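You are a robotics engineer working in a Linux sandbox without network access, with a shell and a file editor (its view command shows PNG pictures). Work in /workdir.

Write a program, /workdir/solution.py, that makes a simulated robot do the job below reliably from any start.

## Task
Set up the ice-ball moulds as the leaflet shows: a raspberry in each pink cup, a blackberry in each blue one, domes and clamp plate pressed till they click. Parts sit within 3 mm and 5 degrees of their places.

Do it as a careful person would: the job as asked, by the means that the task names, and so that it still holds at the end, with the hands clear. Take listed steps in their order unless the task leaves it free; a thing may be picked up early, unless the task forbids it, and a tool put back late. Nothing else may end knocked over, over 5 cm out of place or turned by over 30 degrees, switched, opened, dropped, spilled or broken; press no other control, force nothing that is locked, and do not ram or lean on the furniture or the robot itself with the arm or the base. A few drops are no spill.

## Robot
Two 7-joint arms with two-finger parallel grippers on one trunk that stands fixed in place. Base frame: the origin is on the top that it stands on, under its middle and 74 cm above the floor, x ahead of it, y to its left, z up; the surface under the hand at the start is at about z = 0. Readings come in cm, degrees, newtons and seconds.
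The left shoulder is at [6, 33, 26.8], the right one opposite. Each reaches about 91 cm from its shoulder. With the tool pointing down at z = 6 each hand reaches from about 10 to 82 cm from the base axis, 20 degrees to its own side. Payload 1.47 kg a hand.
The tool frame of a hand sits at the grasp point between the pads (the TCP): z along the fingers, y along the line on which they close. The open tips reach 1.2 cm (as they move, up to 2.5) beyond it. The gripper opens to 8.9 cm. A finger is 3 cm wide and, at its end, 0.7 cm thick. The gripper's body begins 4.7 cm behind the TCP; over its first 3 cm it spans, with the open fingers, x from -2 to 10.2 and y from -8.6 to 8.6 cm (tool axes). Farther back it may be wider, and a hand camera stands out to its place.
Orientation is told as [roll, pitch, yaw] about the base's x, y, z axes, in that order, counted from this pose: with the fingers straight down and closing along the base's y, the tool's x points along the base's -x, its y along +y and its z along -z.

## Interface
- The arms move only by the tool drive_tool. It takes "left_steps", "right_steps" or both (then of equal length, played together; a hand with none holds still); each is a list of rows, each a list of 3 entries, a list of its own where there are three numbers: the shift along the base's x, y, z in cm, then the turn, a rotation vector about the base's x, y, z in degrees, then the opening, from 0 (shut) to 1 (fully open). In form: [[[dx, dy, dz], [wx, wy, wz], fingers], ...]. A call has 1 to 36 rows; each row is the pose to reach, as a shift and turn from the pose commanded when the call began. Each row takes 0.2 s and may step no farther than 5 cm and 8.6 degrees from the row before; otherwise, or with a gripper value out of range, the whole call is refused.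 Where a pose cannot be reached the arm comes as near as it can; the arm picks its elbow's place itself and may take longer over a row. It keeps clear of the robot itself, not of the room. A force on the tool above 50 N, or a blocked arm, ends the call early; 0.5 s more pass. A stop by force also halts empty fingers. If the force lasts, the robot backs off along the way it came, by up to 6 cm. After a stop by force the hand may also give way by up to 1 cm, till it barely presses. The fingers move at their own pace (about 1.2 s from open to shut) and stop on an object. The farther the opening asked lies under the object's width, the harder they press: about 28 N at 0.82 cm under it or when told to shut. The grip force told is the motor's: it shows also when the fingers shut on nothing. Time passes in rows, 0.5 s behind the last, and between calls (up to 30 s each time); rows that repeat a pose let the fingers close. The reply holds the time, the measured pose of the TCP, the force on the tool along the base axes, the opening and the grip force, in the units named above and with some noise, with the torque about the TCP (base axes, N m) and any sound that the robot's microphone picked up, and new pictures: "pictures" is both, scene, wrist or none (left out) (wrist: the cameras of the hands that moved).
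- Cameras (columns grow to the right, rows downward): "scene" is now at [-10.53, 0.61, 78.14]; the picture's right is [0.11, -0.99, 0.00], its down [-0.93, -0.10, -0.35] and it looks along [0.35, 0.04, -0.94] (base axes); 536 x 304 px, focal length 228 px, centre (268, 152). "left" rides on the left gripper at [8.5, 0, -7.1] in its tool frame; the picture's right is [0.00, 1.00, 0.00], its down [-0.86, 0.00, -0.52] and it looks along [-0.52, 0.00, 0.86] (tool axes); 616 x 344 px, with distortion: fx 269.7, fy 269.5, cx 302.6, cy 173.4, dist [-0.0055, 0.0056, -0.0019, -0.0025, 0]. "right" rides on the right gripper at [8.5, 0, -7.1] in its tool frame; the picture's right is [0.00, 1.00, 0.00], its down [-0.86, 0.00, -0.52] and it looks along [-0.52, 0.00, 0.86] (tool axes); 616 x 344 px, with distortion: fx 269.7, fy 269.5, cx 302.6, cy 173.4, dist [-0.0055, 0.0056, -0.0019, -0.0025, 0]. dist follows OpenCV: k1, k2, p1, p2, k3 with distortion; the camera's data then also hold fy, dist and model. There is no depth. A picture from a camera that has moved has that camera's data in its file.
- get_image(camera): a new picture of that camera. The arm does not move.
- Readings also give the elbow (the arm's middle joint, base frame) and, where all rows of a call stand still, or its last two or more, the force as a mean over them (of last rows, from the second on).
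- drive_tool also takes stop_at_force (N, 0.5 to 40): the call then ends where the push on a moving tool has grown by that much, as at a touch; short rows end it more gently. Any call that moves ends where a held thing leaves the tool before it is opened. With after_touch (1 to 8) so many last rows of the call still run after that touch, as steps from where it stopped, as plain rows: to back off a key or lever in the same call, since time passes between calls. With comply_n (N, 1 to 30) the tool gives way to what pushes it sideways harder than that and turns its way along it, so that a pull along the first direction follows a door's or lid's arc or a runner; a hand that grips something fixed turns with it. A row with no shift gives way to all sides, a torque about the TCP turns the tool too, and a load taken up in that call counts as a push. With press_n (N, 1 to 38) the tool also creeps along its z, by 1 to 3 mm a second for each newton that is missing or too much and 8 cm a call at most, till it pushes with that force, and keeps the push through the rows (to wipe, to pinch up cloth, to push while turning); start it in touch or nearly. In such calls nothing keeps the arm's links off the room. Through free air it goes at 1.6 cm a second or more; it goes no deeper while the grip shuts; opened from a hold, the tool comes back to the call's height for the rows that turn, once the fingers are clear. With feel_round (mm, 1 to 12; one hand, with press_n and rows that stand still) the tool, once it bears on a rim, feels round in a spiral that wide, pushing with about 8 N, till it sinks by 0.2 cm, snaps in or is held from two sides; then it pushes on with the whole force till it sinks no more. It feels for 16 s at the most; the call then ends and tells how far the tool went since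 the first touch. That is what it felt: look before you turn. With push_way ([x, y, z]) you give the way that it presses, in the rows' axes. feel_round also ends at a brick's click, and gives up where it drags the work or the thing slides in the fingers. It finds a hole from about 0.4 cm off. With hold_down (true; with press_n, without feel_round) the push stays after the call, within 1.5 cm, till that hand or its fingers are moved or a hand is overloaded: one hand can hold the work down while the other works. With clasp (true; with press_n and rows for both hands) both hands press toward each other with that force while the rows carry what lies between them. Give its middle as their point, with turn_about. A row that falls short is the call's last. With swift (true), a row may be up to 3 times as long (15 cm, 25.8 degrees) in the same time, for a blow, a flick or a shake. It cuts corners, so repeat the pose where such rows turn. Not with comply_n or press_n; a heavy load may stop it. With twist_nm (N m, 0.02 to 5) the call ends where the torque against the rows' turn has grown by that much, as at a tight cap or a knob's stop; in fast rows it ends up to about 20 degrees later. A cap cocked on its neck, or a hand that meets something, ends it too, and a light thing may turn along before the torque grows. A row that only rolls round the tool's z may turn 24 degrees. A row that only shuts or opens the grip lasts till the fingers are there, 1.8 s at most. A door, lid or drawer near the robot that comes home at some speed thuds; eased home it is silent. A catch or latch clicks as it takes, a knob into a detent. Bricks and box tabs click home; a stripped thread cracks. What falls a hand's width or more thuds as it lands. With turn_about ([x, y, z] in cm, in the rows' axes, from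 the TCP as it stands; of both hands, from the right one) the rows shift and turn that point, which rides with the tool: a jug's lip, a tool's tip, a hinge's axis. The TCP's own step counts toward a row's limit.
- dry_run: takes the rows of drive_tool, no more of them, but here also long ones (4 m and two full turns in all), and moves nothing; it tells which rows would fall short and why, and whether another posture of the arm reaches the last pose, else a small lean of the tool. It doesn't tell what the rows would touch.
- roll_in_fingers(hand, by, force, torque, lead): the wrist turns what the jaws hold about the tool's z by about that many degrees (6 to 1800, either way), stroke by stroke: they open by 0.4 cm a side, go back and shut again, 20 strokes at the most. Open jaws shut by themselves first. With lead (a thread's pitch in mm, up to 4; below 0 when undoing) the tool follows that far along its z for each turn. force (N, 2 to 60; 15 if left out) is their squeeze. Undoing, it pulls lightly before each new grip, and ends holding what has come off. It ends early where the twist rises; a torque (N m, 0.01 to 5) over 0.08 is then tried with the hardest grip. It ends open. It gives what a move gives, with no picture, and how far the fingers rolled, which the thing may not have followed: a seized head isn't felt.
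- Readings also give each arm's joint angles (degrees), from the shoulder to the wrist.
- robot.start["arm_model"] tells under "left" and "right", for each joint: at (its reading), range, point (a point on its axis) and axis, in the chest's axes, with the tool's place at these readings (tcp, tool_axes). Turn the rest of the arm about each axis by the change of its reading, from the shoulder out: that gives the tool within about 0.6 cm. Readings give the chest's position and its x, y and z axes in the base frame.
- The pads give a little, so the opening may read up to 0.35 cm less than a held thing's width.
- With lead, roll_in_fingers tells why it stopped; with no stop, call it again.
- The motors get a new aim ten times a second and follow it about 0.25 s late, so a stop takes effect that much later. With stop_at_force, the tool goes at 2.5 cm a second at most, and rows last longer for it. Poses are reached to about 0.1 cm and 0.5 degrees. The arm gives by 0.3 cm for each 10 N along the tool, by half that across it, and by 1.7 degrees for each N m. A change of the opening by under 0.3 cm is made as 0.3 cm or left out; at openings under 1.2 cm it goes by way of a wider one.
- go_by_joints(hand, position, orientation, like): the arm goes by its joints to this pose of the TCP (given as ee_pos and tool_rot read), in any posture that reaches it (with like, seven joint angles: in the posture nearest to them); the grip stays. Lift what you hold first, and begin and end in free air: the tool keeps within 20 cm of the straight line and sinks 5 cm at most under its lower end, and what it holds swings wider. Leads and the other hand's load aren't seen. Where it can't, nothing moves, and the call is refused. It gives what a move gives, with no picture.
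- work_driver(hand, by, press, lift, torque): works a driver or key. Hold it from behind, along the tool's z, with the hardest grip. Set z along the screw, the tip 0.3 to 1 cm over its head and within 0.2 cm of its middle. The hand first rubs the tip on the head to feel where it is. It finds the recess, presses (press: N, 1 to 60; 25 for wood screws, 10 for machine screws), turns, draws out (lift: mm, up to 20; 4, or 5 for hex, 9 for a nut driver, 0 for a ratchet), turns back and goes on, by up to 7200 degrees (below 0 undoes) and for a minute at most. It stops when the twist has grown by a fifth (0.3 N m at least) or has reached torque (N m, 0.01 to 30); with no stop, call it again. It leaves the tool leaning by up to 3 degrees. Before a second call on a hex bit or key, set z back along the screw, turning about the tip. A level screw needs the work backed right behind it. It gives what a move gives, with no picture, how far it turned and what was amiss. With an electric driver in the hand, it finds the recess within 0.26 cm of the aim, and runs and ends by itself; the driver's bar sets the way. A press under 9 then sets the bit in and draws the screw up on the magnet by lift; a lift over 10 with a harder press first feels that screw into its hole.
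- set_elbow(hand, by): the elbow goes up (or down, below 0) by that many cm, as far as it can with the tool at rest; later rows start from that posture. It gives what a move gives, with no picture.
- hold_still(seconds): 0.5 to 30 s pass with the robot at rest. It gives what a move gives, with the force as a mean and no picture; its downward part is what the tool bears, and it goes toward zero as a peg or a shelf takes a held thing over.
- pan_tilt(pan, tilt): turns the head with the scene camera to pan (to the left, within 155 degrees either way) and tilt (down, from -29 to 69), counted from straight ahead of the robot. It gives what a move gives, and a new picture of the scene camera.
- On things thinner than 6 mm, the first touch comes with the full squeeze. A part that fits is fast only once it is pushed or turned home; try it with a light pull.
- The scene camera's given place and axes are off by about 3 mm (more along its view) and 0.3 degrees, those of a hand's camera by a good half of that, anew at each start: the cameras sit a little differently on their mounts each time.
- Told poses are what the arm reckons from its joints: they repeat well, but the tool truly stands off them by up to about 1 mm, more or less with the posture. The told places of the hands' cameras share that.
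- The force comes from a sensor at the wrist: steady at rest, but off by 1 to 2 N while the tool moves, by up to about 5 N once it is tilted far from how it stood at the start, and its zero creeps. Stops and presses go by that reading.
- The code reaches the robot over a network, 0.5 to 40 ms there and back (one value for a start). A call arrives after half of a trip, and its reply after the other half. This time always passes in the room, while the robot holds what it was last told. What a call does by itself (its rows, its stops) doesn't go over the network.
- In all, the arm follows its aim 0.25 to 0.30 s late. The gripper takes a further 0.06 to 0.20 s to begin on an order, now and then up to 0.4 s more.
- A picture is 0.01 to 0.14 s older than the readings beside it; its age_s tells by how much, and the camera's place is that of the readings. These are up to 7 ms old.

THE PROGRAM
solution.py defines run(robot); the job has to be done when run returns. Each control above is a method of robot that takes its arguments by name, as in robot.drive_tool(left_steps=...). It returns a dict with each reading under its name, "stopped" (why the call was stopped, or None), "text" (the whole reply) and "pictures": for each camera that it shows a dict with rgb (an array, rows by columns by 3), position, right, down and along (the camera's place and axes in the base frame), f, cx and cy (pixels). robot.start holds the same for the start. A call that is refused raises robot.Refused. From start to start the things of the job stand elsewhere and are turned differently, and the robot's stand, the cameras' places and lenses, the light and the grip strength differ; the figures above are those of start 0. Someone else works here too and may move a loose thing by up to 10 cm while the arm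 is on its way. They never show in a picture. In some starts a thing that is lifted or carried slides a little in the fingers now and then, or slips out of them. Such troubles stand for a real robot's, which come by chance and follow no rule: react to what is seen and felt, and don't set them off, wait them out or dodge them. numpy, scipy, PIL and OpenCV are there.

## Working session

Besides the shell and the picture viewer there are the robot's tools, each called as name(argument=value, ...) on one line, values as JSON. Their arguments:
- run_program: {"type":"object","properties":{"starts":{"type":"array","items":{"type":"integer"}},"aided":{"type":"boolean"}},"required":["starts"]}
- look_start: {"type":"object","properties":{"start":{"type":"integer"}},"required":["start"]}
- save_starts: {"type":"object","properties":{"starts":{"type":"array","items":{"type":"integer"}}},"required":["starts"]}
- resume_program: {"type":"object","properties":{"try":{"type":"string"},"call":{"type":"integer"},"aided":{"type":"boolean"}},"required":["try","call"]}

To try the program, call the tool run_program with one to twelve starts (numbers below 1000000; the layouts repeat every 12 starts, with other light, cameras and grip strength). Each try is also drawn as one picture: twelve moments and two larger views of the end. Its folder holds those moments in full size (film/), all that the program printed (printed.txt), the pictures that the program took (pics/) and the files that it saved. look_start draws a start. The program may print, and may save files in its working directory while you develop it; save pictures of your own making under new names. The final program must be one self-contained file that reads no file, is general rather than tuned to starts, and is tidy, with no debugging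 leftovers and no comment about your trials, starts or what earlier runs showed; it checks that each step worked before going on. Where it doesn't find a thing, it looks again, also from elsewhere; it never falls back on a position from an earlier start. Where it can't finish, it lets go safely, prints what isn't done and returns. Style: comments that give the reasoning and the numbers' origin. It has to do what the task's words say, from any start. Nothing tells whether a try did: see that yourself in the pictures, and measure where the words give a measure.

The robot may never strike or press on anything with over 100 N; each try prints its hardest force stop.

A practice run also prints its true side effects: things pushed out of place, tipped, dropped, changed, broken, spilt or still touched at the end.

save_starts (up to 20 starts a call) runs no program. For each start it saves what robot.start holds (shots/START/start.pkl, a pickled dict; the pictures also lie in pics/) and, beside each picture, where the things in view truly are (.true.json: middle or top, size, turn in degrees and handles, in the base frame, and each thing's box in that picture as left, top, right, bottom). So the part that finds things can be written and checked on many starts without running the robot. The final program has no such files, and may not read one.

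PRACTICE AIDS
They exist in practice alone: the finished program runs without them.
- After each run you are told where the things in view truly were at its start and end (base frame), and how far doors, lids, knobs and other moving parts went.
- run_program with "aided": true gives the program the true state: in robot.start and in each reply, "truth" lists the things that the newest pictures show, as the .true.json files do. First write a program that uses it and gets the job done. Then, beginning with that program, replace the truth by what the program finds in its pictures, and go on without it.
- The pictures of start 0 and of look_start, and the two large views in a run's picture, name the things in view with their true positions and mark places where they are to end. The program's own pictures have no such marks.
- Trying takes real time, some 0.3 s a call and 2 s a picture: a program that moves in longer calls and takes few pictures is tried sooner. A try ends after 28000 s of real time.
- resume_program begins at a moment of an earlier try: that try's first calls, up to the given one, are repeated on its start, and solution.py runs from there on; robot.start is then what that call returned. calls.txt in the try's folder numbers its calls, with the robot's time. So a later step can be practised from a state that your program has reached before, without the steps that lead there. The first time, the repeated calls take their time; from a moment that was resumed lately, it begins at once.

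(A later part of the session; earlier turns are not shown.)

```bash
cd /workdir; cat src/d_see.py
```

```text
# ---------------------------------------------------------------------------------------------
# Seeing.  Colours are taken as log ratios and relative to the table's wood, which removes the
# light's and the camera's cast and most of the shadows.

def finger_hulls(width):
    """Corner points of the convex pieces that make up the two fingers, in the tool frame."""
    y, z = width / 2, tip_reach(width)
    pieces = [lattice((-1.5, 1.5), (y, y + 0.75), (z, z - 1.6)),
              lattice((-1.5, 1.5), (y, y + 1.3), (z - 1.5, z - 4.4)),
              np.vstack([lattice((-1.2, 1.2), (y, y + 1.7), (z - 3.6,)),
                         lattice((-1.2, 1.2), (y + 0.3, y + 4.2), (z - 6.8,))])]
    return pieces + [piece * (1, -1, 1) for piece in pieces]


def ball_hull(ball, eye):
    across = np.linalg.svd((ball[:3] - eye)[None])[2][1:]
    return ball[:3] + circle(ball[3], 0, 12)[:, :2] @ across


def behind(points, eye, drums):
    """Which points the drums hide from the eye."""
    if not len(drums):
        return np.zeros(len(points), bool)
    drums, ray = np.array(drums), points - eye
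    centre, flat = drums[:, :2] - eye[:2], (ray[:, :2] ** 2).sum(-1)[:, None] + 1e-9
    nearest = ray[:, :2] @ centre.T / flat
    half = (drums[:, 2] ** 2 - (centre ** 2).sum(-1)) / flat + nearest ** 2
    reach = np.sqrt(np.maximum(half, 0))
    levels = (drums[:, 3:].T[:, None] - eye[2]) / ray[:, 2:]
    enters = np.maximum(nearest - reach, levels.min(0))
    leaves = np.minimum(nearest + reach, levels.max(0))
    return ((half > 0) & (enters < leaves) & (enters < 1) & (leaves > 0)).any(-1)


def told_pose(picture):
    return (np.array(picture['position']),
            np.array([picture[axis] for axis in ('right', 'down', 'along')]).T)


class View:
    """A picture, and the place and axes of the camera that took it."""

    def __init__(self, picture, eye, axes, error):
        """`error` is how far off the camera's pose may put a thing on the table."""
        self.eye, self.axes, self.error = eye, axes, error
        self.rgb = picture['rgb'].astype(np.float32)
        self.size = np.array(self.rgb.shape[1::-1])
        self.focal = np.array([picture['f'], picture.get('fy', picture['f'])])
        self.centre = np.array([picture['cx'], picture['cy']]) - 0.5   # counted from pixel middles
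        self.distortion = np.array(picture.get('dist', np.zeros(5)))
        self.cover = np.full(self.rgb.shape[:2], np.inf, np.float32)
        # For edges: lightness and two colour differences, to be divided by the light around.
        smooth = cv2.GaussianBlur(self.rgb, (0, 0), 0.7)
        self.tones = smooth @ np.float32([[1 / 3, 1, -0.7], [1 / 3, -1, -0.7], [1 / 3, 0, 1.4]])
        self.light = cv2.GaussianBlur(self.tones[..., 0], (0, 0), 4) + 25
        dy, dx = np.gradient(cv2.GaussianBlur(self.tones, (0, 0), 1.2), axis=(0, 1))
        self.slopes = np.dstack([(a * b).sum(-1) / self.light ** 2
                                 for a, b in ((dx, dx), (dx, dy), (dy, dy))])
        self.logs = np.log(smooth + 6)
        self.colours = {}

    def project(self, points):
        local = (points - self.eye) @ self.axes
        x, y = (np.clip(local[..., k] / np.maximum(local[..., 2], 0.05), -3, 3) for k in (0, 1))
        k1, k2, p1, p2, k3 = self.distortion
        r = np.minimum(x * x + y * y, 2.5)   # the lens's formula holds only within the picture
        swell = 1 + r * (k1 + r * (k2 + r * k3))
        return np.stack([x * swell + 2 * p1 * x * y + p2 * (r + 2 * x * x),
                         y * swell + 2 * p2 * x * y + p1 * (r + 2 * y * y)],
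                        -1) * self.focal + self.centre

    def scale(self, point):
        """Pixels per cm at a point."""
        return self.focal[0] / length(point - self.eye)

    def hide(self, hulls, wholly=False):
        """Notes where convex bodies cover what lies behind them, or wholly, the picture."""
        for hull in hulls:
            if ((hull - self.eye) @ self.axes[:, 2]).max() > 1:
                mask = np.zeros(self.cover.shape, np.uint8)
                corners = cv2.convexHull(np.int32(np.round(self.project(hull))))
                cv2.fillConvexPoly(mask, corners, 1)
                cv2.polylines(mask, [corners], True, 1, 4)
                near = 0 if wholly else length(hull - self.eye).min()
                np.minimum(self.cover, near, out=self.cover, where=mask > 0)

    def sample(self, image, pixels):
        column, row = (np.clip(pixels[..., k] + 0.5, 0, self.size[k] - 1).astype(int)
                       for k in (0, 1))
        return image[row, column]

    def shows(self, points, pixels=None):
        """Which points lie in the picture and are not covered."""
        pixels = self.project(points) if pixels is None else pixels
        return (((pixels > 3) & (pixels < self.size - 4)).all(-1)
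                & (self.sample(self.cover, pixels) > length(points - self.eye)))

    def tell_colours(self, ground):
        """Soft masks of the colours, given points that lie mostly on bare wood."""
        tint = self.logs[..., ::2] - self.logs[..., 1:2]   # red and blue against green
        # Under neutral light the wood is at (0.26, -0.33); casts move it by up to 0.1.
        wood = np.array([0.26, -0.33])
        seen = self.sample(tint, self.project(ground[self.shows(ground)]))
        for within in (0.2, 0.1):
            near = seen[length(seen - wood) < within]
            if len(near) > 30:
                wood = np.median(near, 0)
        red, blue = np.moveaxis(tint - wood.astype(np.float32), -1, 0)
        # From there, white is at (-0.25, 0.28), a dome (-0.18, 0.21), pink (0.22, 0.42),
        # blue (-0.4, 0.75), teal (-0.9, 0.22) and a raspberry (0.9, 0.38).
        pale, warm = 0.75 * blue - 0.66 * red, 0.75 * red + 0.66 * blue
        grey = ramp(np.abs(warm), 0.24, 0.14)
        self.colours = {
            'wood': ramp(np.hypot(red, blue), 0.2, 0.1),
            'pale': ramp(pale, 0.07, 0.24) * ramp(pale, 0.65, 0.5) * grey,
            'pink': ramp(warm, 0.14, 0.3) * ramp(red, -0.02, 0.1) * ramp(red, 0.95, 0.75),
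            'blue': ramp(blue + warm, 0.38, 0.62) * ramp(red, 0.06, -0.04),
            'teal': ramp(red, -0.38, -0.55) * ramp(blue, 0.6, 0.45),
            'red': ramp(red - 0.6 * blue, 0.05, 0.4) * ramp(red, 0.15, 0.4)}
        # The tray is whiter than the glare on the wood, and may hold cups.
        self.colours['tray'] = np.maximum.reduce([self.colours['pale'] * ramp(pale, 0.15, 0.28),
                                                  self.colours['pink'], self.colours['blue']])
        # Black is what is much darker than the brightest around it, and has no colour.
        light = self.logs[..., 0]
        reach = int(np.clip(3 * self.scale(self.eye * (1, 1, 0)), 9, 75)) | 1
        around = cv2.morphologyEx(light, cv2.MORPH_CLOSE, np.ones((reach, reach), np.uint8))
        self.colours['black'] = (ramp(around - light, 0.3, 0.7) * ramp(red, 0.3, 0.1)
                                 * ramp(pale, 0.7, 0.55) * ramp(pale, 0.02, 0.12))

    def share(self, colour, points):
        """How much of the colour the points show, and which of them show at all."""
        pixels = self.project(points)
        return self.sample(self.colours[colour], pixels), self.shows(points, pixels)


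COLOURS = {'tray': 'tray', 'pink cup': 'pink', 'blue cup': 'blue', 'raspberry': 'red',
           'blackberry': 'black', 'dome': 'pale', 'clamp plate': 'teal'}


class Room:
    """What stands fast: the leaflet on its easel, the table, and the wall behind it."""

    # The leaflet is an A3 sheet that leans back at 62 degrees; easel and all, it is 19.3 deep.
    HALF_WIDTH, DEPTH, HEIGHT, LEAN = 21.0, 19.3, 26.5, rz(90.0) @ ry(-62.0)[:, 0]
    TABLE = np.array([120.0, 85.0])

    def __init__(self):
        # Both frames have x to the right and y to the back as one faces the leaflet.  They start
        # at the middle of the leaflet's foot and at the table's back right corner.
        self.leaflet = self.table = None
        self.ground = lattice(np.arange(0, 50, 1.5), np.arange(-30, 30, 1.5), [0])

    def leaflet_hull(self):
        top = self.LEAN * self.HEIGHT / self.LEAN[2]
        profile = np.array([(0, -0.5, 0), top - (0, 0.5, 0), top + (0, 1, 0), (0, self.DEPTH, 0)])
        corners = np.vstack([profile + (s * self.HALF_WIDTH, 0, 0) for s in (1, -1)])
        return self.leaflet[0] + corners @ self.leaflet[1].T

    def gaps(self, points):
        """Distances to the leaflet, the wall and whatever stands on the table next to ours."""
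        x, y, z = np.moveaxis((points - self.leaflet[0]) @ self.leaflet[1], -1, 0)
        sides = np.stack([np.abs(x) - self.HALF_WIDTH, y - self.DEPTH, z - self.HEIGHT,
                          z * self.LEAN[1] - y * self.LEAN[2]])
        # The leaflet's place is known to a centimetre; the wall stands 2 behind the table.
        leaflet = np.maximum(sides.max(0), length(np.maximum(sides[[0, 3]], 0).T).T) - 1.0
        x, y, z = np.moveaxis((points - self.table[0]) @ self.table[1], -1, 0)
        beside = np.maximum.reduce([12 - x, z - self.HEIGHT - 2, 62 - length(points[..., :2])])
        return np.minimum.reduce([leaflet, -y - 1.0, beside])

    def find_leaflet(self, views):
        """Fits the three teal plates printed on the leaflet, its margins and the wood before it."""
        def on_face(spots):
            return spots[:, :1] * (1, 0, 0) + spots[:, 1:] * self.LEAN

        plates = np.vstack([np.vstack([circle(radius, 0, 8)[:, :2], (0, 0)]) + (x, y)
                            for x, y, radius in ((-15, 8.5, 1.5), (-2.8, 9.8, 2.5), (12.3, 7, 3))])
        margins = np.vstack([lattice(np.arange(-19, 20, 3.8), (1.4, 15.5)),
                             lattice((-20, -10, 5.5, 19.5), (4, 8, 11)),
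                             lattice((-20, 19.5), (18, 23, 28))])
        marks = (('teal', on_face(plates), 1.0), ('pale', on_face(margins), 0.7),
                 ('wood', lattice(np.arange(-20, 21, 5), [-1.2], [0]), 0.3))

        def scores(poses):
            total = 0
            for colour, spots, weight in marks:
                points = np.float32(spots @ rz(-poses[:, 2]) + (poses * (1, 1, 0))[:, None])
                shares, shown = np.moveaxis([view.share(colour, points) for view in views], 1, 0)
                # A spot that no picture shows counts as a poor match.
                match = ((shares * shown).sum(0) + 0.03) / (shown.sum(0) + 0.1)
                total = total + weight * match.mean(-1)
            return total

        # Its foot is within reach and it faces the robot, give or take 60 degrees.
        poses = lattice(np.arange(10, 85, 2.5), np.arange(-65, 66, 2.5), np.arange(-60, 61, 8.0))
        poses[:, 2] += heading(poses) - 90
        for step, keep in ((1.0, 12), (0.5, 2), (0.25, 1)):
            best = poses[np.argsort(-scores(poses))[:keep]]
            poses = (best[:, None] + step * lattice(*[range(-2, 3)] * 3) * (1, 1, 2)).reshape(-1, 3)
        found = scores(poses)
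        if found.max() > 1.35:
            self.leaflet = (poses[found.argmax()] * (1, 1, 0), rz(poses[found.argmax(), 2]))
        return found.max() > 1.35

    def find_table(self, views):
        """Finds the back and right edges, where the wood gives way to wall and grey table."""
        cells = lattice(np.arange(-60, 120.0), np.arange(-110, 110.0), [0]).reshape(180, 220, 3)
        points, outward = [], []
        for view in views:
            wood, shown = view.share('wood', cells)
            slope = np.dstack(np.gradient(cv2.GaussianBlur(wood, (5, 5), 1.2)))
            border = (cv2.erode(np.uint8(shown), np.ones((5, 5))) > 0) & (length(slope) > 0.15)
            points.append(cells[border] - self.leaflet[0])
            outward.append(-slope[border])
        points, outward = np.vstack(points), np.vstack(outward)

        def edge(normal, least, most):
            """The length and distance of the longest straight border that faces that way."""
            facing = outward @ normal[:2]
            weights = facing * ramp(facing / length(outward), 0.96, 0.995)
            bins = np.arange(least - 1.25, most, 0.5)
            lengths = np.convolve(np.histogram(points @ normal, bins, weights=weights)[0],
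                                  np.ones(5), 'valid')
            return lengths.max(), least + lengths.argmax() / 2

        turns = self.leaflet[1] @ rz(np.arange(-40, 40.1, 1))
        edges = np.array([[edge(axes[:, 0], 15, 110), edge(axes[:, 1], 18, 50)] for axes in turns])
        best = edges[..., 0].sum(-1).argmax()
        (side_length, side), (back_length, back) = edges[best]
        if back_length < 8:
            return False
        if side_length < 5:   # until that edge shows, the leaflet is taken to stand in the middle
            side = self.TABLE[0] / 2
        self.table = (self.leaflet[0] + turns[best] @ (side, back, 0), turns[best])
        self.ground = self.grid(1.5).reshape(-1, 3)
        return True

    def grid(self, step, z=0, beyond=0):
        """Points over the whole table top, in rows and columns."""
        x, y = (np.arange(-size - beyond, beyond, step) for size in self.TABLE)
        points = self.table[0] + lattice(x, y, [z]) @ self.table[1].T
        return np.float32(points).reshape(len(x), len(y), 3)

    def on_table(self, points, margin=1):
        local = ((points - self.table[0]) @ self.table[1])[..., :2]
        return ((local < -margin) & (local > margin - self.TABLE)).all(-1)


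def spots(view, room, kind, level):
    """Places on a level where a disc of the part's size shows its colour and a ring does not."""
    height, inner, near, far = SHAPES[kind].spot
    step = 0.25 if inner < 2 else 0.5
    grid = room.grid(step, level + height, far)
    colour, shown = view.share(COLOURS[kind], grid)
    # Seen flatter than 25 degrees, parts smear too much to be told.
    shown = np.float32(shown & (length(grid - view.eye) < 2.4 * (view.eye[2] - height)))
    span = np.arange(-int(far / step), int(far / step) + 1) * step
    radius = np.hypot(span[:, None], span)
    means = []
    for kernel, least in ((radius <= inner, 0.5), ((radius >= near) & (radius <= far), 0.25)):
        kernel = np.float32(kernel / kernel.sum())
        total, seen = (cv2.filter2D(image, -1, kernel, borderType=cv2.BORDER_CONSTANT)
                       for image in (colour * shown, shown))
        means.append(np.where(seen > least, total / np.maximum(seen, 0.1), np.nan))
    scores = cv2.GaussianBlur(np.nan_to_num(means[0] * (1 - means[1]) ** 2), (0, 0), 1.5)
    peaks = (scores == maximum_filter(scores, int(2 * inner / step) | 1)) & (scores > 0.2)
    places = grid[peaks][np.argsort(-scores[peaks])] * (1, 1, 0) + level * UP
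    return [place for place in places if room.on_table(place)][:3 + 2 * COUNTS[kind]]


def match(view, thing, rounds=3):
    """Centres a part's silhouette on its colour.

    Returns the part with its score: how well the colour fills the silhouette and keeps out of a
    band round it.  Returns None where too little of it shows.
    """
    for step in range(rounds + 1):
        hulls = thing.hulls()
        middle = np.vstack(hulls).mean(0)
        centre, pixels = view.project(middle), [view.project(hull) for hull in hulls]
        blur, band = 0.8, 2 + 0.12 * thing.shape.spot[1] * view.scale(middle)
        # All is done in a window of 80 pixels round the part, whatever its size in the picture.
        zoom = 38 / (np.abs(np.vstack(pixels) - centre).max() + blur + band)
        window = np.c_[zoom * np.eye(2), 40 - zoom * centre]
        colour, cover = (cv2.warpAffine(image, window, (80, 80), flags=how) for image, how in
                         ((view.colours[COLOURS[thing.kind]], cv2.INTER_LINEAR),
                          (view.cover, cv2.INTER_NEAREST)))
        shown = cover > length(middle - view.eye)
        inside = np.zeros((80, 80), np.uint8)
        for corners in pixels:
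            corners = np.int32(np.round(16 * (40 + zoom * (corners - centre))))
            cv2.fillConvexPoly(inside, cv2.convexHull(corners), 1, shift=4)
        away = cv2.distanceTransform(1 - inside, cv2.DIST_L2, 3) / zoom
        inside, around = inside > 0, (away > blur) & (away < blur + band)
        if shown[inside].mean() < 0.55 or shown[around].mean() < 0.3:
            return None
        weights = colour * shown * (away < blur + band)
        if step == rounds or weights.sum() < 20:
            break
        cells = lattice(range(80), range(80))[:, ::-1]
        shift = weights.ravel() @ cells / weights.sum() - cells[(inside & shown).ravel()].mean(0)
        slopes = view.project(middle + 0.1 * np.eye(3)[:2]) - centre
        thing = thing.moved(thing.place + np.r_[0.1 * np.linalg.solve(slopes.T, shift / zoom), 0])
    score = colour[inside & shown].mean() * (1 - colour[around & shown].mean()) ** 2
    # About a pixel and a half of error, more if seen flat or in part.
    flat = length(middle - view.eye) / (view.eye[2] - middle[2])
    doubt = (view.error + 1.5 * flat / view.scale(middle)
             + 0.6 * thing.shape.spot[1] * (~shown[inside]).mean())
    return replace(thing, score=score, doubt=doubt)


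def candidates(view, room, kind, level=0, least=0.42):
    """What looks like parts of one kind, on the table or a higher level, the clearest first."""
    found = []
    for place in spots(view, room, kind, level):
        if SHAPES[kind] is BERRY and not level:   # in its dish, or fallen on the bare table
            wood, shown = view.share('wood', place + circle(2.0, 0))
            place[2] = DISH_FLOOR * ((wood * shown).sum() < 0.35 * shown.sum())
        yaws = np.arange(0, 90, 11.25) if SHAPES[kind].slab else [0.0]
        tries = [match(view, Thing(kind, place, rz(yaw))) for yaw in yaws]
        best = max(filter(None, tries), key=lambda thing: thing.score, default=None)
        if best and best.score > least and all(
                length(best.place - other.place) > SHAPES[kind].spot[1] for other in found):
            found.append(best)
    return sorted(found, key=lambda thing: -thing.score)


def visible_edges(view, things):
    """The things' edge points, and directions, that the things themselves do not hide."""
    outlines = [thing.outline(view.eye) for thing in things]
    points, along = (np.vstack(part) for part in zip(*outlines))
    hidden = np.any([behind(*((at - thing.place) @ thing.axes for at in (points, view.eye)),
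                            thing.shape.solids) for thing in things], 0)
    return points[~hidden], along[~hidden]


def fit(view, things, blockers, freedoms):
    """Moves a rigid group of things until its edges lie on those in the picture.

    Each freedom is a shift and a turn (six numbers) about the first thing's place, as large as
    the search is to be wide.  Returns the first thing and the share of the edges that was found.
    """
    pivot, freedoms = things[0].place, np.array(freedoms, float)
    points, along = visible_edges(view, things)

    def moved(amounts):
        change = amounts @ freedoms
        return (points - pivot) @ turned(change[3:]).T + pivot + change[:3]

    def open_to_view(where):
        return view.shows(where) & ~behind(where, view.eye, blockers)

    # A coarse search first, in steps of two pixels or so, on a blurred picture.
    amounts, shown = np.zeros(len(freedoms)), open_to_view(points)
    if shown.sum() < 15:
        return things[0], 0.0
    some = np.flatnonzero(shown)[::1 + shown.sum() // 150]
    pixels, normals = edge_normals(view, points[some], along[some])
    slides = np.array([view.project(moved(0.1 * unit)[some]) - pixels
                       for unit in np.eye(len(freedoms))]) * 10
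    most = (25, 25, 12, 5)[len(freedoms) - 1]   # some 15000 trials at the most
    counts = np.clip(length(slides).mean(-1) / 2, 2, most).astype(int)
    trials = lattice(*[np.linspace(-1, 1, 2 * count + 1) for count in counts])
    changes = trials @ freedoms
    at = view.project(points[some] + changes[:, None, :3]
                      + np.cross(np.radians(changes[:, None, 3:]), points[some] - pivot))
    xx, xy, yy = np.moveaxis(view.sample(view.slopes, at), -1, 0)
    across = np.sqrt(np.maximum(0, xx * normals[:, 0] ** 2 + yy * normals[:, 1] ** 2
                                + 2 * xy * normals[:, 0] * normals[:, 1]))
    amounts = trials[(across / (across + 0.03)).mean(-1).argmax()]

    for window in (3.0, 2.0, 1.5):
        shown = open_to_view(moved(amounts))
        targets, normals, weights = edges_near(view, moved(amounts)[shown], along[shown], window)

        def misses(amounts):
            return ((view.project(moved(amounts)[shown]) - targets) * normals).sum(-1)

        # The last terms keep a freedom that the picture does not fix where it was.
        amounts = least_squares(lambda a: np.r_[weights * misses(a), 0.3 * a], amounts,
                                loss='cauchy', f_scale=0.5).x
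    change = amounts @ freedoms
    found = (weights * (np.abs(misses(amounts)) < 1)).sum() / max(len(weights), 25)
    return things[0].moved(pivot + change[:3], turned(change[3:]) @ things[0].axes), found


def shows_bowl(view, cup):
    """Whether a cup's top end is its mouth, by how the light changes from its middle outward.

    With grain and soft shadows smoothed away, the flat foot varies by under 1 %; bowl, ledge and
    wall vary by 2 % or more.
    """
    radii = np.arange(1.2, 2.51, 0.05)
    spokes = cup.place + np.stack([circle(radius, 3.6) for radius in radii]) @ cup.axes.T
    columns, rows = np.moveaxis(view.project(spokes), -1, 0)
    light = np.log(6 + map_coordinates(view.tones[..., 0], [rows, columns], order=1))
    squares = np.polyfit(radii, uniform_filter1d(light, 5, mode='wrap'), 2, full=True)[1]
    return np.sqrt(np.median(squares) / len(radii)) > 0.013


def fit_on_side(view, thing, blockers):
    """Like `fit`, for a part that lies on its side with its top any way round."""
    guesses = filter(None, (match(view, thing.on_side(yaw)) for yaw in range(0, 360, 15)))
    best, share = max((fit(view, [guess], blockers, level_freedoms(0.8, 10)) for guess in guesses),
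                      key=lambda result: result[1], default=(thing, 0.0))
    if thing.shape is CUP and share:   # its outline is the same either way round
        away, facing = sorted((best, best.on_side(best.yaw + 180)),
                              key=lambda cup: cup.axes[:, 2] @ (view.eye - cup.middle))
        best = facing if shows_bowl(view, facing) else away
    return best, share


def edge_normals(view, points, along):
    pixels = view.project(points)
    way = view.project(points + 0.02 * along) - pixels
    return pixels, way[:, ::-1] * (1, -1) / (length(way)[:, None] + 1e-9)


def edges_near(view, points, along, window):
    """For each model point: the pixel of the edge next to it, its normal, and a weight."""
    pixels, normals = edge_normals(view, points, along)
    offsets = np.arange(-window - 0.75, window + 0.76, 0.25)
    columns, rows = np.moveaxis(pixels[:, None] + offsets[:, None] * normals[:, None], -1, 0)
    tones = np.stack([map_coordinates(view.tones[..., k], [rows, columns], order=1, mode='nearest')
                      for k in range(3)], -1)
    slope = length(tones[:, 6:] - tones[:, :-6]) / 1.5 / view.sample(view.light, pixels)[:, None]
    before, middle, after = slope[:, :-2], slope[:, 1:-1], slope[:, 2:]
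    offsets = offsets[4:-4]
    peaks = np.where((middle >= before) & (middle > after), middle, 0)
    best = (np.arange(len(points)), (peaks / (1 + (offsets / window) ** 2)).argmax(-1))
    bend = np.minimum(before[best] - 2 * middle[best] + after[best], -1e-9)
    shift = offsets[best[1]] + 0.25 * np.clip((before[best] - after[best]) / bend / 2, -1, 1)
    # The wood's grain and the picture's noise change by about 2 % of the light in a pixel.
    return pixels + shift[:, None] * normals, normals, ramp(peaks[best], 0.012, 0.035)


def level_freedoms(span, turn=0):
    """Shifts along the table, and a turn about the vertical if one is given."""
    return [(span, 0, 0, 0, 0, 0), (0, span, 0, 0, 0, 0)] + [(0, 0, 0, 0, 0, turn)] * bool(turn)
```

```bash
cd /workdir; cat src/e_body.py src/f_map.py src/g_scout.py
```

```text
# ---------------------------------------------------------------------------------------------
# The robot: readings, short straight moves, moves by the joints, and pictures.

class Body:

    def __init__(self, robot):
        self.robot, self.readings = robot, robot.start
        self.arms = {hand: Arm(robot.start, hand) for hand in HANDS}
        self.asked = {hand: self.width(hand) for hand in HANDS}
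        self.clicks = 0
        # Each hand's camera: its place and axes in the tool frame, and how surely that is known.
        self.mounts, self.sureness = {}, {hand: 0 for hand in HANDS}
        for hand in HANDS:
            (place, tool), (eye, axes) = self.pose(hand), told_pose(robot.start['pictures'][hand])
            self.mounts[hand] = (eye - place) @ tool, tool.T @ axes

    def note(self, reply):
        self.readings = reply
        self.clicks += any(sound in str(reply.get('heard')) for sound in ('snap', 'click'))
        return reply

    def pose(self, hand):
        angles = Rotation.from_euler('xyz', self.readings[hand + '_tool_rot'], degrees=True)
        return np.array(self.readings[hand + '_ee_pos']), angles.as_matrix() @ FINGERS_DOWN

    def joints(self, hand):
        return np.array(self.readings[hand + '_joint angles'])

    def width(self, hand):
        return self.readings[hand + '_gripper_width']

    def squeeze(self, hand):
        return self.readings[hand + '_finger_force']

    def force(self, hand):
        return np.array(self.readings[hand + '_ft_force'])

    def drive(self, hand, place=None, axes=None, width=None, rest=0, step=2.5, **options):
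        """Goes straight to a pose, `step` in a row, and rests there for so many rows.

        Returns why the call was stopped, or None.
        """
        here, now = self.pose(hand)
        shift = np.zeros(3) if place is None else place - here
        turn = Rotation.from_matrix(np.eye(3) if axes is None else axes @ now.T)
        turn = turn.as_rotvec(degrees=True)
        if width is not None:
            self.asked[hand] = width
        opening = float(np.clip(self.asked[hand] / FULL_WIDTH, 0, 1))
        count = int(min(max(length(shift) / step, length(turn) / 6), 28)) + 1
        rows = [[(share * shift).tolist(), (share * turn).tolist(), opening]
                for share in np.minimum(np.arange(1, count + rest + 1) / count, 1)]
        try:
            return self.note(self.robot.drive_tool(**{hand + '_steps': rows}, **options))['stopped']
        except self.robot.Refused as refusal:
            raise Trouble(f'a move of the {hand} hand was refused: {refusal}') from refusal

    def swing(self, hand, goal):
        """Goes along the straight joint line toward a posture, as far as one call can.

        Returns the posture that was aimed at, or None if even a short step is refused.
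        """
        start = self.joints(hand)
        line = np.linspace(start, goal, 17)
        places, axes = self.arms[hand].tool(line)
        # The robot takes such a move only if the tool neither strays nor sinks much, and it may
        # lose the posture where the wrist goes through its stretched position in a long step.
        strays = length(places - np.linspace(places[0], places[-1], 17)).max()
        sinks = places[[0, -1], 2].min() - places[:, 2].min()
        short = np.abs(goal - start).max() < 12
        if not short and (strays > 15 or sinks > 3.5 or start[5] * goal[5] < 0):
            return self.swing(hand, line[8])
        angles = Rotation.from_matrix(axes[-1] @ FINGERS_DOWN).as_euler('xyz', degrees=True)
        try:
            reply = self.robot.go_by_joints(hand=hand, position=places[-1].tolist(),
                                            orientation=angles.tolist(), like=goal.tolist())
        except self.robot.Refused:
            return None if short else self.swing(hand, line[8])
        if self.note(reply)['stopped']:
            raise Trouble(f'the {hand} arm was stopped on its way: {reply["stopped"]}')
        return goal

    def hand_view(self, hand):
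        """The hand camera's picture of the last reply.

        The camera sits some 2 mm off its told place, which is all the play that a cup has in its
        well.  The open fingers, whose place is known, show where it really sits.
        """
        (place, tool), (eye, axes) = self.pose(hand), self.mounts[hand]
        view = View(self.readings['pictures'][hand], place + tool @ eye, tool @ axes, 0.1)
        if self.width(hand) > FULL_WIDTH - 0.05 and self.sureness[hand] < 0.9:
            fingers, share = fit(view, [Thing('fingers', place, tool)], [], 0.6 * np.eye(6)[:3])
            if share > max(self.sureness[hand], 0.5):
                view.eye = view.eye + place - fingers.place
                self.mounts[hand], self.sureness[hand] = ((view.eye - place) @ tool, axes), share
        return view

    def view(self, camera, room):
        """The camera's picture of the last reply, with robot and leaflet marked as cover."""
        if camera in HANDS:
            view = self.hand_view(camera)
        else:
            picture = self.readings['pictures'][camera]
            view = View(picture, *told_pose(picture), 0.7)
        hulls = [drum_hull(drum) for drum in MAST[:-1]]
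        for hand, arm in self.arms.items():
            place, axes = self.pose(hand)
            balls = arm.balls(self.joints(hand), self.width(hand)) + (0, 0, 0, 0.8)
            if hand == camera:   # of its own hand, a camera sees only the fingers
                balls = balls[:sum(map(len, arm.links[:5]))]
            hulls += [ball_hull(ball, view.eye) for ball in balls]
            hulls += [place + hull @ axes.T for hull in finger_hulls(self.width(hand))]
            hulls += [drum_hull(drum) for drum in arm.foot]
        view.hide(hulls + ([room.leaflet_hull()] if room.leaflet else []))
        view.tell_colours(room.ground)
        return view


# ---------------------------------------------------------------------------------------------
# What is where.  Things may be moved at any time, so every picture corrects the map.

TRAY_SURE = 0.4   # the share of its edges that has to show for the tray to count as seen
LOST = 1.5        # the doubt about the place of a tray that has to be searched for


def outranks(old, new):
    """Whether a known thing is to be believed rather than a new sighting in its place."""
    if old.kind == new.kind:
        return old.doubt < new.doubt and length(old.place - new.place) < 2 * new.doubt + 0.3
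    # Shadows and highlights on a part can look like a smaller one.
    return old.score + 0.2 * np.sign(old.shape.spot[1] - new.shape.spot[1]) > new.score


class Map:

    def __init__(self):
        self.room = Room()
        self.tray = None
        self.laid = []         # the parts that are set up, with poses in the tray's frame
        self.loose = []
        self.fumbled = set()   # the kinds of which a part has escaped the fingers
        self.mistaken = []     # places at which a closer look did not find the expected part

    def seated(self, part):
        """A part with its pose in the tray's frame, as it stands in the base frame."""
        return part.moved(self.tray.place + self.tray.axes @ part.place, self.tray.axes @ part.axes)

    def stack(self):
        """The tray and all that is in it."""
        return [self.tray] + [self.seated(part) for part in self.laid] if self.tray else []

    def edged_stack(self):
        """The stack's parts whose edges can be fitted; a dome hides the rim of its cup."""
        return [thing for thing in self.stack() if thing.shape in (TRAY, CUP, PLATE)]

    def obstacles(self, but=None):
        return [drum + (0, 0, min(thing.doubt, 1.5), 0, 0) for thing in self.stack() + self.loose
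                if thing is not but for drum in thing.drums('drums')]

    def of_kind(self, kind):
        return [thing for thing in self.loose if thing.kind == kind]

    def mistakes(self, thing):
        return sum(length(thing.place - place) < 3 for place in self.mistaken)

    def missing(self):
        kinds = [thing.kind for thing in self.stack() + self.loose]
        return [kind for kind, count in COUNTS.items() if kinds.count(kind) < count]

    def fit_tray(self, view, guess, span, turn):
        """The tray's pose near a guess, by its edges and those of what is in it."""
        known, self.tray = self.tray, guess
        things, domes = self.edged_stack(), [t for t in self.stack() if t.shape is DOME]
        self.tray = known
        tray, share = fit(view, things, drums_of(domes), level_freedoms(span, turn))
        tray.doubt = view.error + 0.4 / view.scale(tray.place)
        return tray, share

    def track_tray(self, view):
        """Follows the tray; returns whether this picture showed it."""
        if self.tray:
            tray, share = self.fit_tray(view, self.tray, 0.7 + self.tray.doubt, 3)
            if share > TRAY_SURE:
                # A poorer look counts only if it tells that the tray has moved.
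                if (tray.doubt < self.tray.doubt + 0.01 or view.scale(tray.place) > 11
                        or length(tray.place - self.tray.place) > 0.3 + 2 * tray.doubt):
                    self.tray = tray
                return True
        # It has been moved, or is not in the picture.  Square as it is, it is taken to have turned
        # least; at first, to face as the leaflet does.
        facing = self.tray.yaw if self.tray else heading(self.room.leaflet[1][:, 0])
        guesses = candidates(view, self.room, 'tray')
        fits = [self.fit_tray(view, guess.moved(guess.place, rz(
            facing + wrapped(guess.yaw - facing, 90))), 2.0, 9) for guess in guesses[:2]]
        tray, share = max(fits, key=lambda result: result[1], default=(None, 0))
        if share > TRAY_SURE + 0.15:
            self.tray = tray
            return True
        if self.tray:
            wood, shown = view.share('wood', self.tray.place + circle(5, 1.5))
            if (wood * shown).mean() > 0.4:
                self.tray.doubt = LOST
        return False

    def shows_seated(self, view, part):
        """Whether the picture shows the part's colour where the part is to end."""
        height, radius = part.shape.patch
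        patch = self.seated(part).place + np.vstack([circle(radius * share, height, 16)
                                                     for share in (0.75, 1)])
        colour, shown = view.share(COLOURS[part.kind], patch)
        return shown.mean() > 0.3 and colour[shown].mean() > 0.3

    def forget_gone(self, view):
        """Drops the loose things that a picture shows to be gone."""
        def gone(thing):
            there = match(view, thing, 0)
            others = drums_of(other for other in self.loose if other is not thing)
            return (there and there.score < 0.15 and there.doubt < max(0.6, thing.doubt)
                    and not behind(thing.middle[None], view.eye, others)[0])

        self.loose = [thing for thing in self.loose if not gone(thing)]

    def admit(self, new):
        """Takes a sighting into the map, unless what is known in its place outranks it."""
        rivals = [old for old in self.loose if length((old.place - new.place)[:2])
                  < max(old.shape.spot[1] + new.shape.spot[1], 2.2)
                  and not any(one.perched and not one.shape.slab and other.shape.slab
                              for one, other in ((old, new), (new, old)))]
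        if not any(outranks(old, new) for old in rivals):
            self.loose = [old for old in self.loose if old not in rivals] + [new]

    def perched(self, view, kind):
        """Sightings of a fallen part on top of the tray, of what is in it, or of the plate."""
        if SHAPES[kind] is PLATE:   # it may have found the post; if not, it lies on the spouts
            on_post = match(view, self.seated(Thing(kind, PLATE_SEAT * UP, perched=True)), 0)
            if on_post and on_post.score > 0.6:
                return [on_post]
        found = []
        for base in self.stack()[:1] + self.of_kind('clamp plate'):
            half, _, top = base.shape.slab
            top = DOME_SEAT + DOME.drums[-1][4] if SHAPES[kind] is PLATE else top
            wells = base.place + np.c_[WELLS, np.full(4, WELL_FLOOR)] @ base.axes.T
            # Shadows on the tray look like blackberries, with scores of up to 0.6.
            least = 0.62 if kind == 'blackberry' else 0.42
            for new in candidates(view, self.room, kind, top, least):
                if (np.abs((new.place - base.place) @ base.axes)[:2].max() < half
                        and new.score > least + 0.1 * self.mistakes(new)):
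                    well = wells[length(wells - new.place).argmin()]
                    sunk = base is self.tray and length(well - new.place) < 1.7
                    found.append(replace(new, place=well if sunk else new.place, perched=True))
        return found

    def notice(self, view):
        """Corrects the loose things by a picture."""
        sure = [thing.kind for thing in self.laid + self.loose
                if thing.score > 0.42 and not thing.perched]
        lost = [kind for kind in self.fumbled if sure.count(kind) < COUNTS[kind]]
        if 'clamp plate' not in lost:
            view.hide(hulls_of(self.stack()[1:]), wholly=True)
        fallen = [new for kind in lost for new in self.perched(view, kind)]
        view.hide(hulls_of(self.stack() + fallen), wholly=True)
        self.forget_gone(view)
        for new in fallen:
            self.admit(new)
        # Big things come first: each hides its patch of the picture from the search for the next.
        for kind in ('clamp plate', 'pink cup', 'blue cup', 'raspberry', 'blackberry', 'dome'):
            if sum(part.kind == kind for part in self.laid) < COUNTS[kind]:
                # Fallen over, a part fills only a third of its upright silhouette.
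                least = 0.3 if kind in lost and SHAPES[kind] in ON_SIDE else 0.42
                for new in candidates(view, self.room, kind, 0, least):
                    view.hide(new.hulls(), wholly=True)
                    self.admit(new)


# ---------------------------------------------------------------------------------------------
# Getting about and looking round.

CRUISE = 8.0     # on long moves, hand and load stay above the tallest thing, a dome in its cup
RISE = 9.3       # how high a part is lifted, and from where it is looked at: CRUISE and margins
TOUCH = 4.0      # the force that ends an approach: above the sensor's 2 N of error while moving
GENTLE = 0.15    # step in a row before a sure touch: the arm stops 0.25 s late, at 33 N for each cm


def load_balls(held):
    points = np.vstack(held.hulls())
    points = points[::len(points) // 24]
    return np.c_[points, np.full(len(points), 0.2)]


class Scout:
    """Moves the arms through free air and keeps the map up to date."""

    def __init__(self, robot):
        self.robot, self.body, self.map = robot, Body(robot), Map()
        self.feet = [drum for arm in self.body.arms.values() for drum in arm.foot]
        self.random = np.random.default_rng(0)
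        self.parked = {hand: False for hand in HANDS}
        self.refused = {hand: [] for hand in HANDS}
        self.first_views = []
        self.hand = None   # the hand at work
        self.held = None   # what it holds, with its pose in the tool's frame

    def holds(self, hand):
        return hand == self.hand and self.held is not None

    def space(self, hand, width, drums=None, load=(), floor=CRUISE, shunned=(), alone=False):
        """The hand's free room; `alone` supposes that the other arm has been parked."""
        body, other = self.body, HANDS[hand == 'left']
        posture = self.park_posture(other) if alone else body.joints(other)
        drums = (self.map.obstacles() if drums is None else drums) + self.feet
        return Space(body.arms[hand], body.arms[other].balls(posture, body.width(other)),
                     self.map.room, drums, width, load, floor, shunned)

    def go(self, hand, goal, **more):
        """Takes the arm and its load to a posture, round all that is known to be in the way."""
        body, path = self.body, None
        self.parked[hand] = False
        load = load_balls(self.held) if self.holds(hand) else ()
        for _ in range(60):
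            if travel(body.joints(hand), goal) < 1:
                return
            path = path or Route(self.space(hand, body.width(hand), load=load, **more),
                                 body.joints(hand), goal, self.random,
                                 self.refused[hand]).postures()
            if not path:
                break
            aim = body.swing(hand, path[0])
            if aim is None:
                self.refused[hand].append((body.joints(hand), path[0]))
            elif travel(aim, goal) < 1:
                return
            # The arm may end in a somewhat different posture; the rest is then planned anew.
            if aim is None or travel(body.joints(hand), aim) > 6:
                path = None
            elif aim is path[0]:
                path.pop(0)
        raise Blocked(f'no free way was found for the {hand} arm')

    def park_posture(self, hand):
        """Hand high and turned away from the other arm, as far as the wall allows."""
        if self.parked[hand]:
            return self.body.joints(hand)
        arm = self.body.arms[hand]
        outward = np.arange(-20, 131, 5.0)
        postures = np.tile([0, -22, 0, 112, 0, 90, 0.0], (len(outward), 1))
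        postures[:, 0] = outward * np.sign(arm.shoulder[1]) * arm.sign[0]
        balls = [arm.balls(posture, FULL_WIDTH) for posture in postures]
        gaps = np.array([(self.map.room.gaps(b[:, :3]) - b[:, 3]).min() for b in balls])
        return postures[(np.abs(outward - 65) + 300 * ramp(gaps, 7, 0)).argmin()]

    def park(self, hand):
        if not self.parked[hand]:
            self.go(hand, self.park_posture(hand), floor=CRUISE + 4)
            self.parked[hand] = True

    def take(self, hand):
        """Makes room for this hand."""
        self.park(HANDS[hand == 'left'])

    def picture(self, hand):
        """A picture from the hand at rest; the extra row lets the arm settle first."""
        self.body.drive(hand, pictures='wrist')
        return self.body.view(hand, self.map.room)

    def head_picture(self, pan, tilt):
        self.body.note(self.robot.pan_tilt(pan=pan, tilt=tilt))
        return self.body.view('scene', self.map.room)

    def look(self, view):
        """Takes a picture into the map; returns whether it showed the tray."""
        if self.held:
            view.hide(from_frame(self.held, *self.body.pose(self.hand)).hulls(), wholly=True)
        tray_seen = self.map.track_tray(view)
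        self.map.notice(view)
        return tray_seen

    def find_room(self):
        """Finds leaflet and table before any long move, turning the head until both are seen."""
        body, room = self.body, self.map.room
        views = [body.view(camera, room) for camera in ('scene',) + HANDS]
        # Straight up is free: the hands start before the leaflet, which leans away from them.
        for hand in HANDS:
            place = body.pose(hand)[0]
            if place[2] < room.HEIGHT + 7:
                body.drive(hand, np.r_[place[:2], room.HEIGHT + 7])
        for pan, tilt in ((0, 62), (30, 55), (-30, 55), (0, 45), (60, 55), (-60, 55)):
            views.append(self.head_picture(pan, tilt))
            if room.find_leaflet(views):
                for view in views:
                    view.hide([room.leaflet_hull()])
                    view.tell_colours(room.ground)
                if room.find_table(views):
                    self.first_views = views
                    return
        raise Trouble('the leaflet and the table were not found')

    def lookouts(self, hand, cells):
        """Postures from which the hand's camera looks down on the table, and what each sees."""
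        arm, room = self.body.arms[hand], self.map.room
        places = np.repeat(room.grid(12, 29).reshape(-1, 3), 4, 0)
        yaws = heading(places - arm.shoulder) + np.resize([180, 90, -90, 180], len(places))
        # At a tilt of 31 degrees the camera looks straight down; at 0, back towards the arm.
        tilts = np.resize([31, 31, 31, 0], len(yaws))
        postures, index = arm.postures(places, tool_axes(yaws, tilts))
        good = (arm.strain(postures) < 1.2) & (
            self.space(hand, FULL_WIDTH, alone=True).slack(postures) > 2)
        postures = postures[good][np.unique(index[good], return_index=True)[1]]
        screens = MAST + [(*other.shoulder[:2], 7, 0, 35) for other in self.body.arms.values()] + [
            (*(room.leaflet[0] + room.leaflet[1] @ (x, 12, 0))[:2], 8, 0, 24) for x in (-14, 0, 14)]
        sights = []
        for place, axes in zip(*arm.tool(postures)):
            # The camera's place and axes on the tool; fingers fill the lowest third of its picture.
            eye = place + axes @ (8.5, 0, -7.1)
            right, down, along = np.array([(0, 1, 0), (-0.86, 0, -0.52), (-0.52, 0, 0.86)]) @ (
                (cells - eye) @ axes).T
            sights.append((np.abs(right) < along) & (down > -0.52 * along) & (down < 0.15 * along)
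                          & (length(cells - eye) < 62) & ~behind(cells, eye, screens))
        return [(hand, posture, sight) for posture, sight in zip(postures, sights)]

    def survey(self, enough, looks=14, about=()):
        """Looks over the table, each time from where most is new, until `enough` says so.

        If places are given, only what lies `about` them counts.
        """
        room = self.map.room
        cells = room.grid(3, 1.5).reshape(-1, 3)
        beyond_leaflet = ((cells - room.leaflet[0]) @ room.leaflet[1])[:, :2]
        # What no camera has seen counts most; the head's camera misses berries and domes at times.
        worth = np.where((np.abs(beyond_leaflet[:, 0]) < 24) & (beyond_leaflet[:, 1] > -2), 0, 1.0)
        worth *= room.on_table(cells) * (1.2 - ramp(length(cells), 30, 100))
        if about:
            worth *= ramp(length(cells[:, None] - about).min(-1), 9, 4)

        def take_in(view, left):
            seen = np.all([view.shows(cells + step) for step in circle(3, 0, 4)], 0)
            worth[seen & (length(cells - view.eye) < (65 if left < 0.2 else 120))] *= left
            self.look(view)

        take_in(self.head_picture(0, 66), 0.3)
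        lookouts = [lookout for hand in HANDS for lookout in self.lookouts(hand, cells)]
        for _ in range(looks):
            if not lookouts or enough():
                break
            gains = [worth[sight].sum() / (1 + travel(self.body.joints(hand), posture) / 400)
                     for hand, posture, sight in lookouts]
            hand, posture, sight = lookouts.pop(np.argmax(gains))
            try:
                self.take(hand)
                if not self.holds(hand):
                    self.body.drive(hand, width=FULL_WIDTH)
                self.go(hand, posture, floor=CRUISE + 4)
            except Blocked:
                continue
            worth[sight] *= 0.7
            take_in(self.picture(hand), 0.1)

    def find_all(self):
        room = self.map.room
        self.find_room()
        for view in self.first_views:
            self.look(view)
        for hand in sorted(HANDS, key=lambda hand: abs(self.body.pose(hand)[0][1]), reverse=True):
            self.park(hand)
        # With the arms out of the way, more of the table's edges and of the leaflet shows.
        views = [self.head_picture(pan, 58) for pan in (25, -25)]
        room.find_table(self.first_views + views)
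        for view in views:
            self.look(view)
        self.survey(lambda: not self.map.missing())

    def look_closer(self, places):
        """Forgets what showed only faintly, and looks at these places from close by."""
        self.map.loose = [thing for thing in self.map.loose if thing.score > 0.6]
        self.survey(lambda: False, 2, places)

    def find(self, kind):
        """Searches the table until the tray and all parts of a kind are known; one has to be."""
        def tray_known():
            return self.map.tray and self.map.tray.doubt < LOST

        def all_known():
            return tray_known() and kind not in self.map.missing()

        if not all_known():
            self.survey(all_known)
        if not (tray_known() and (kind == 'tray' or self.map.of_kind(kind))):
            raise NotFound(f'no {kind} is to be seen')
```

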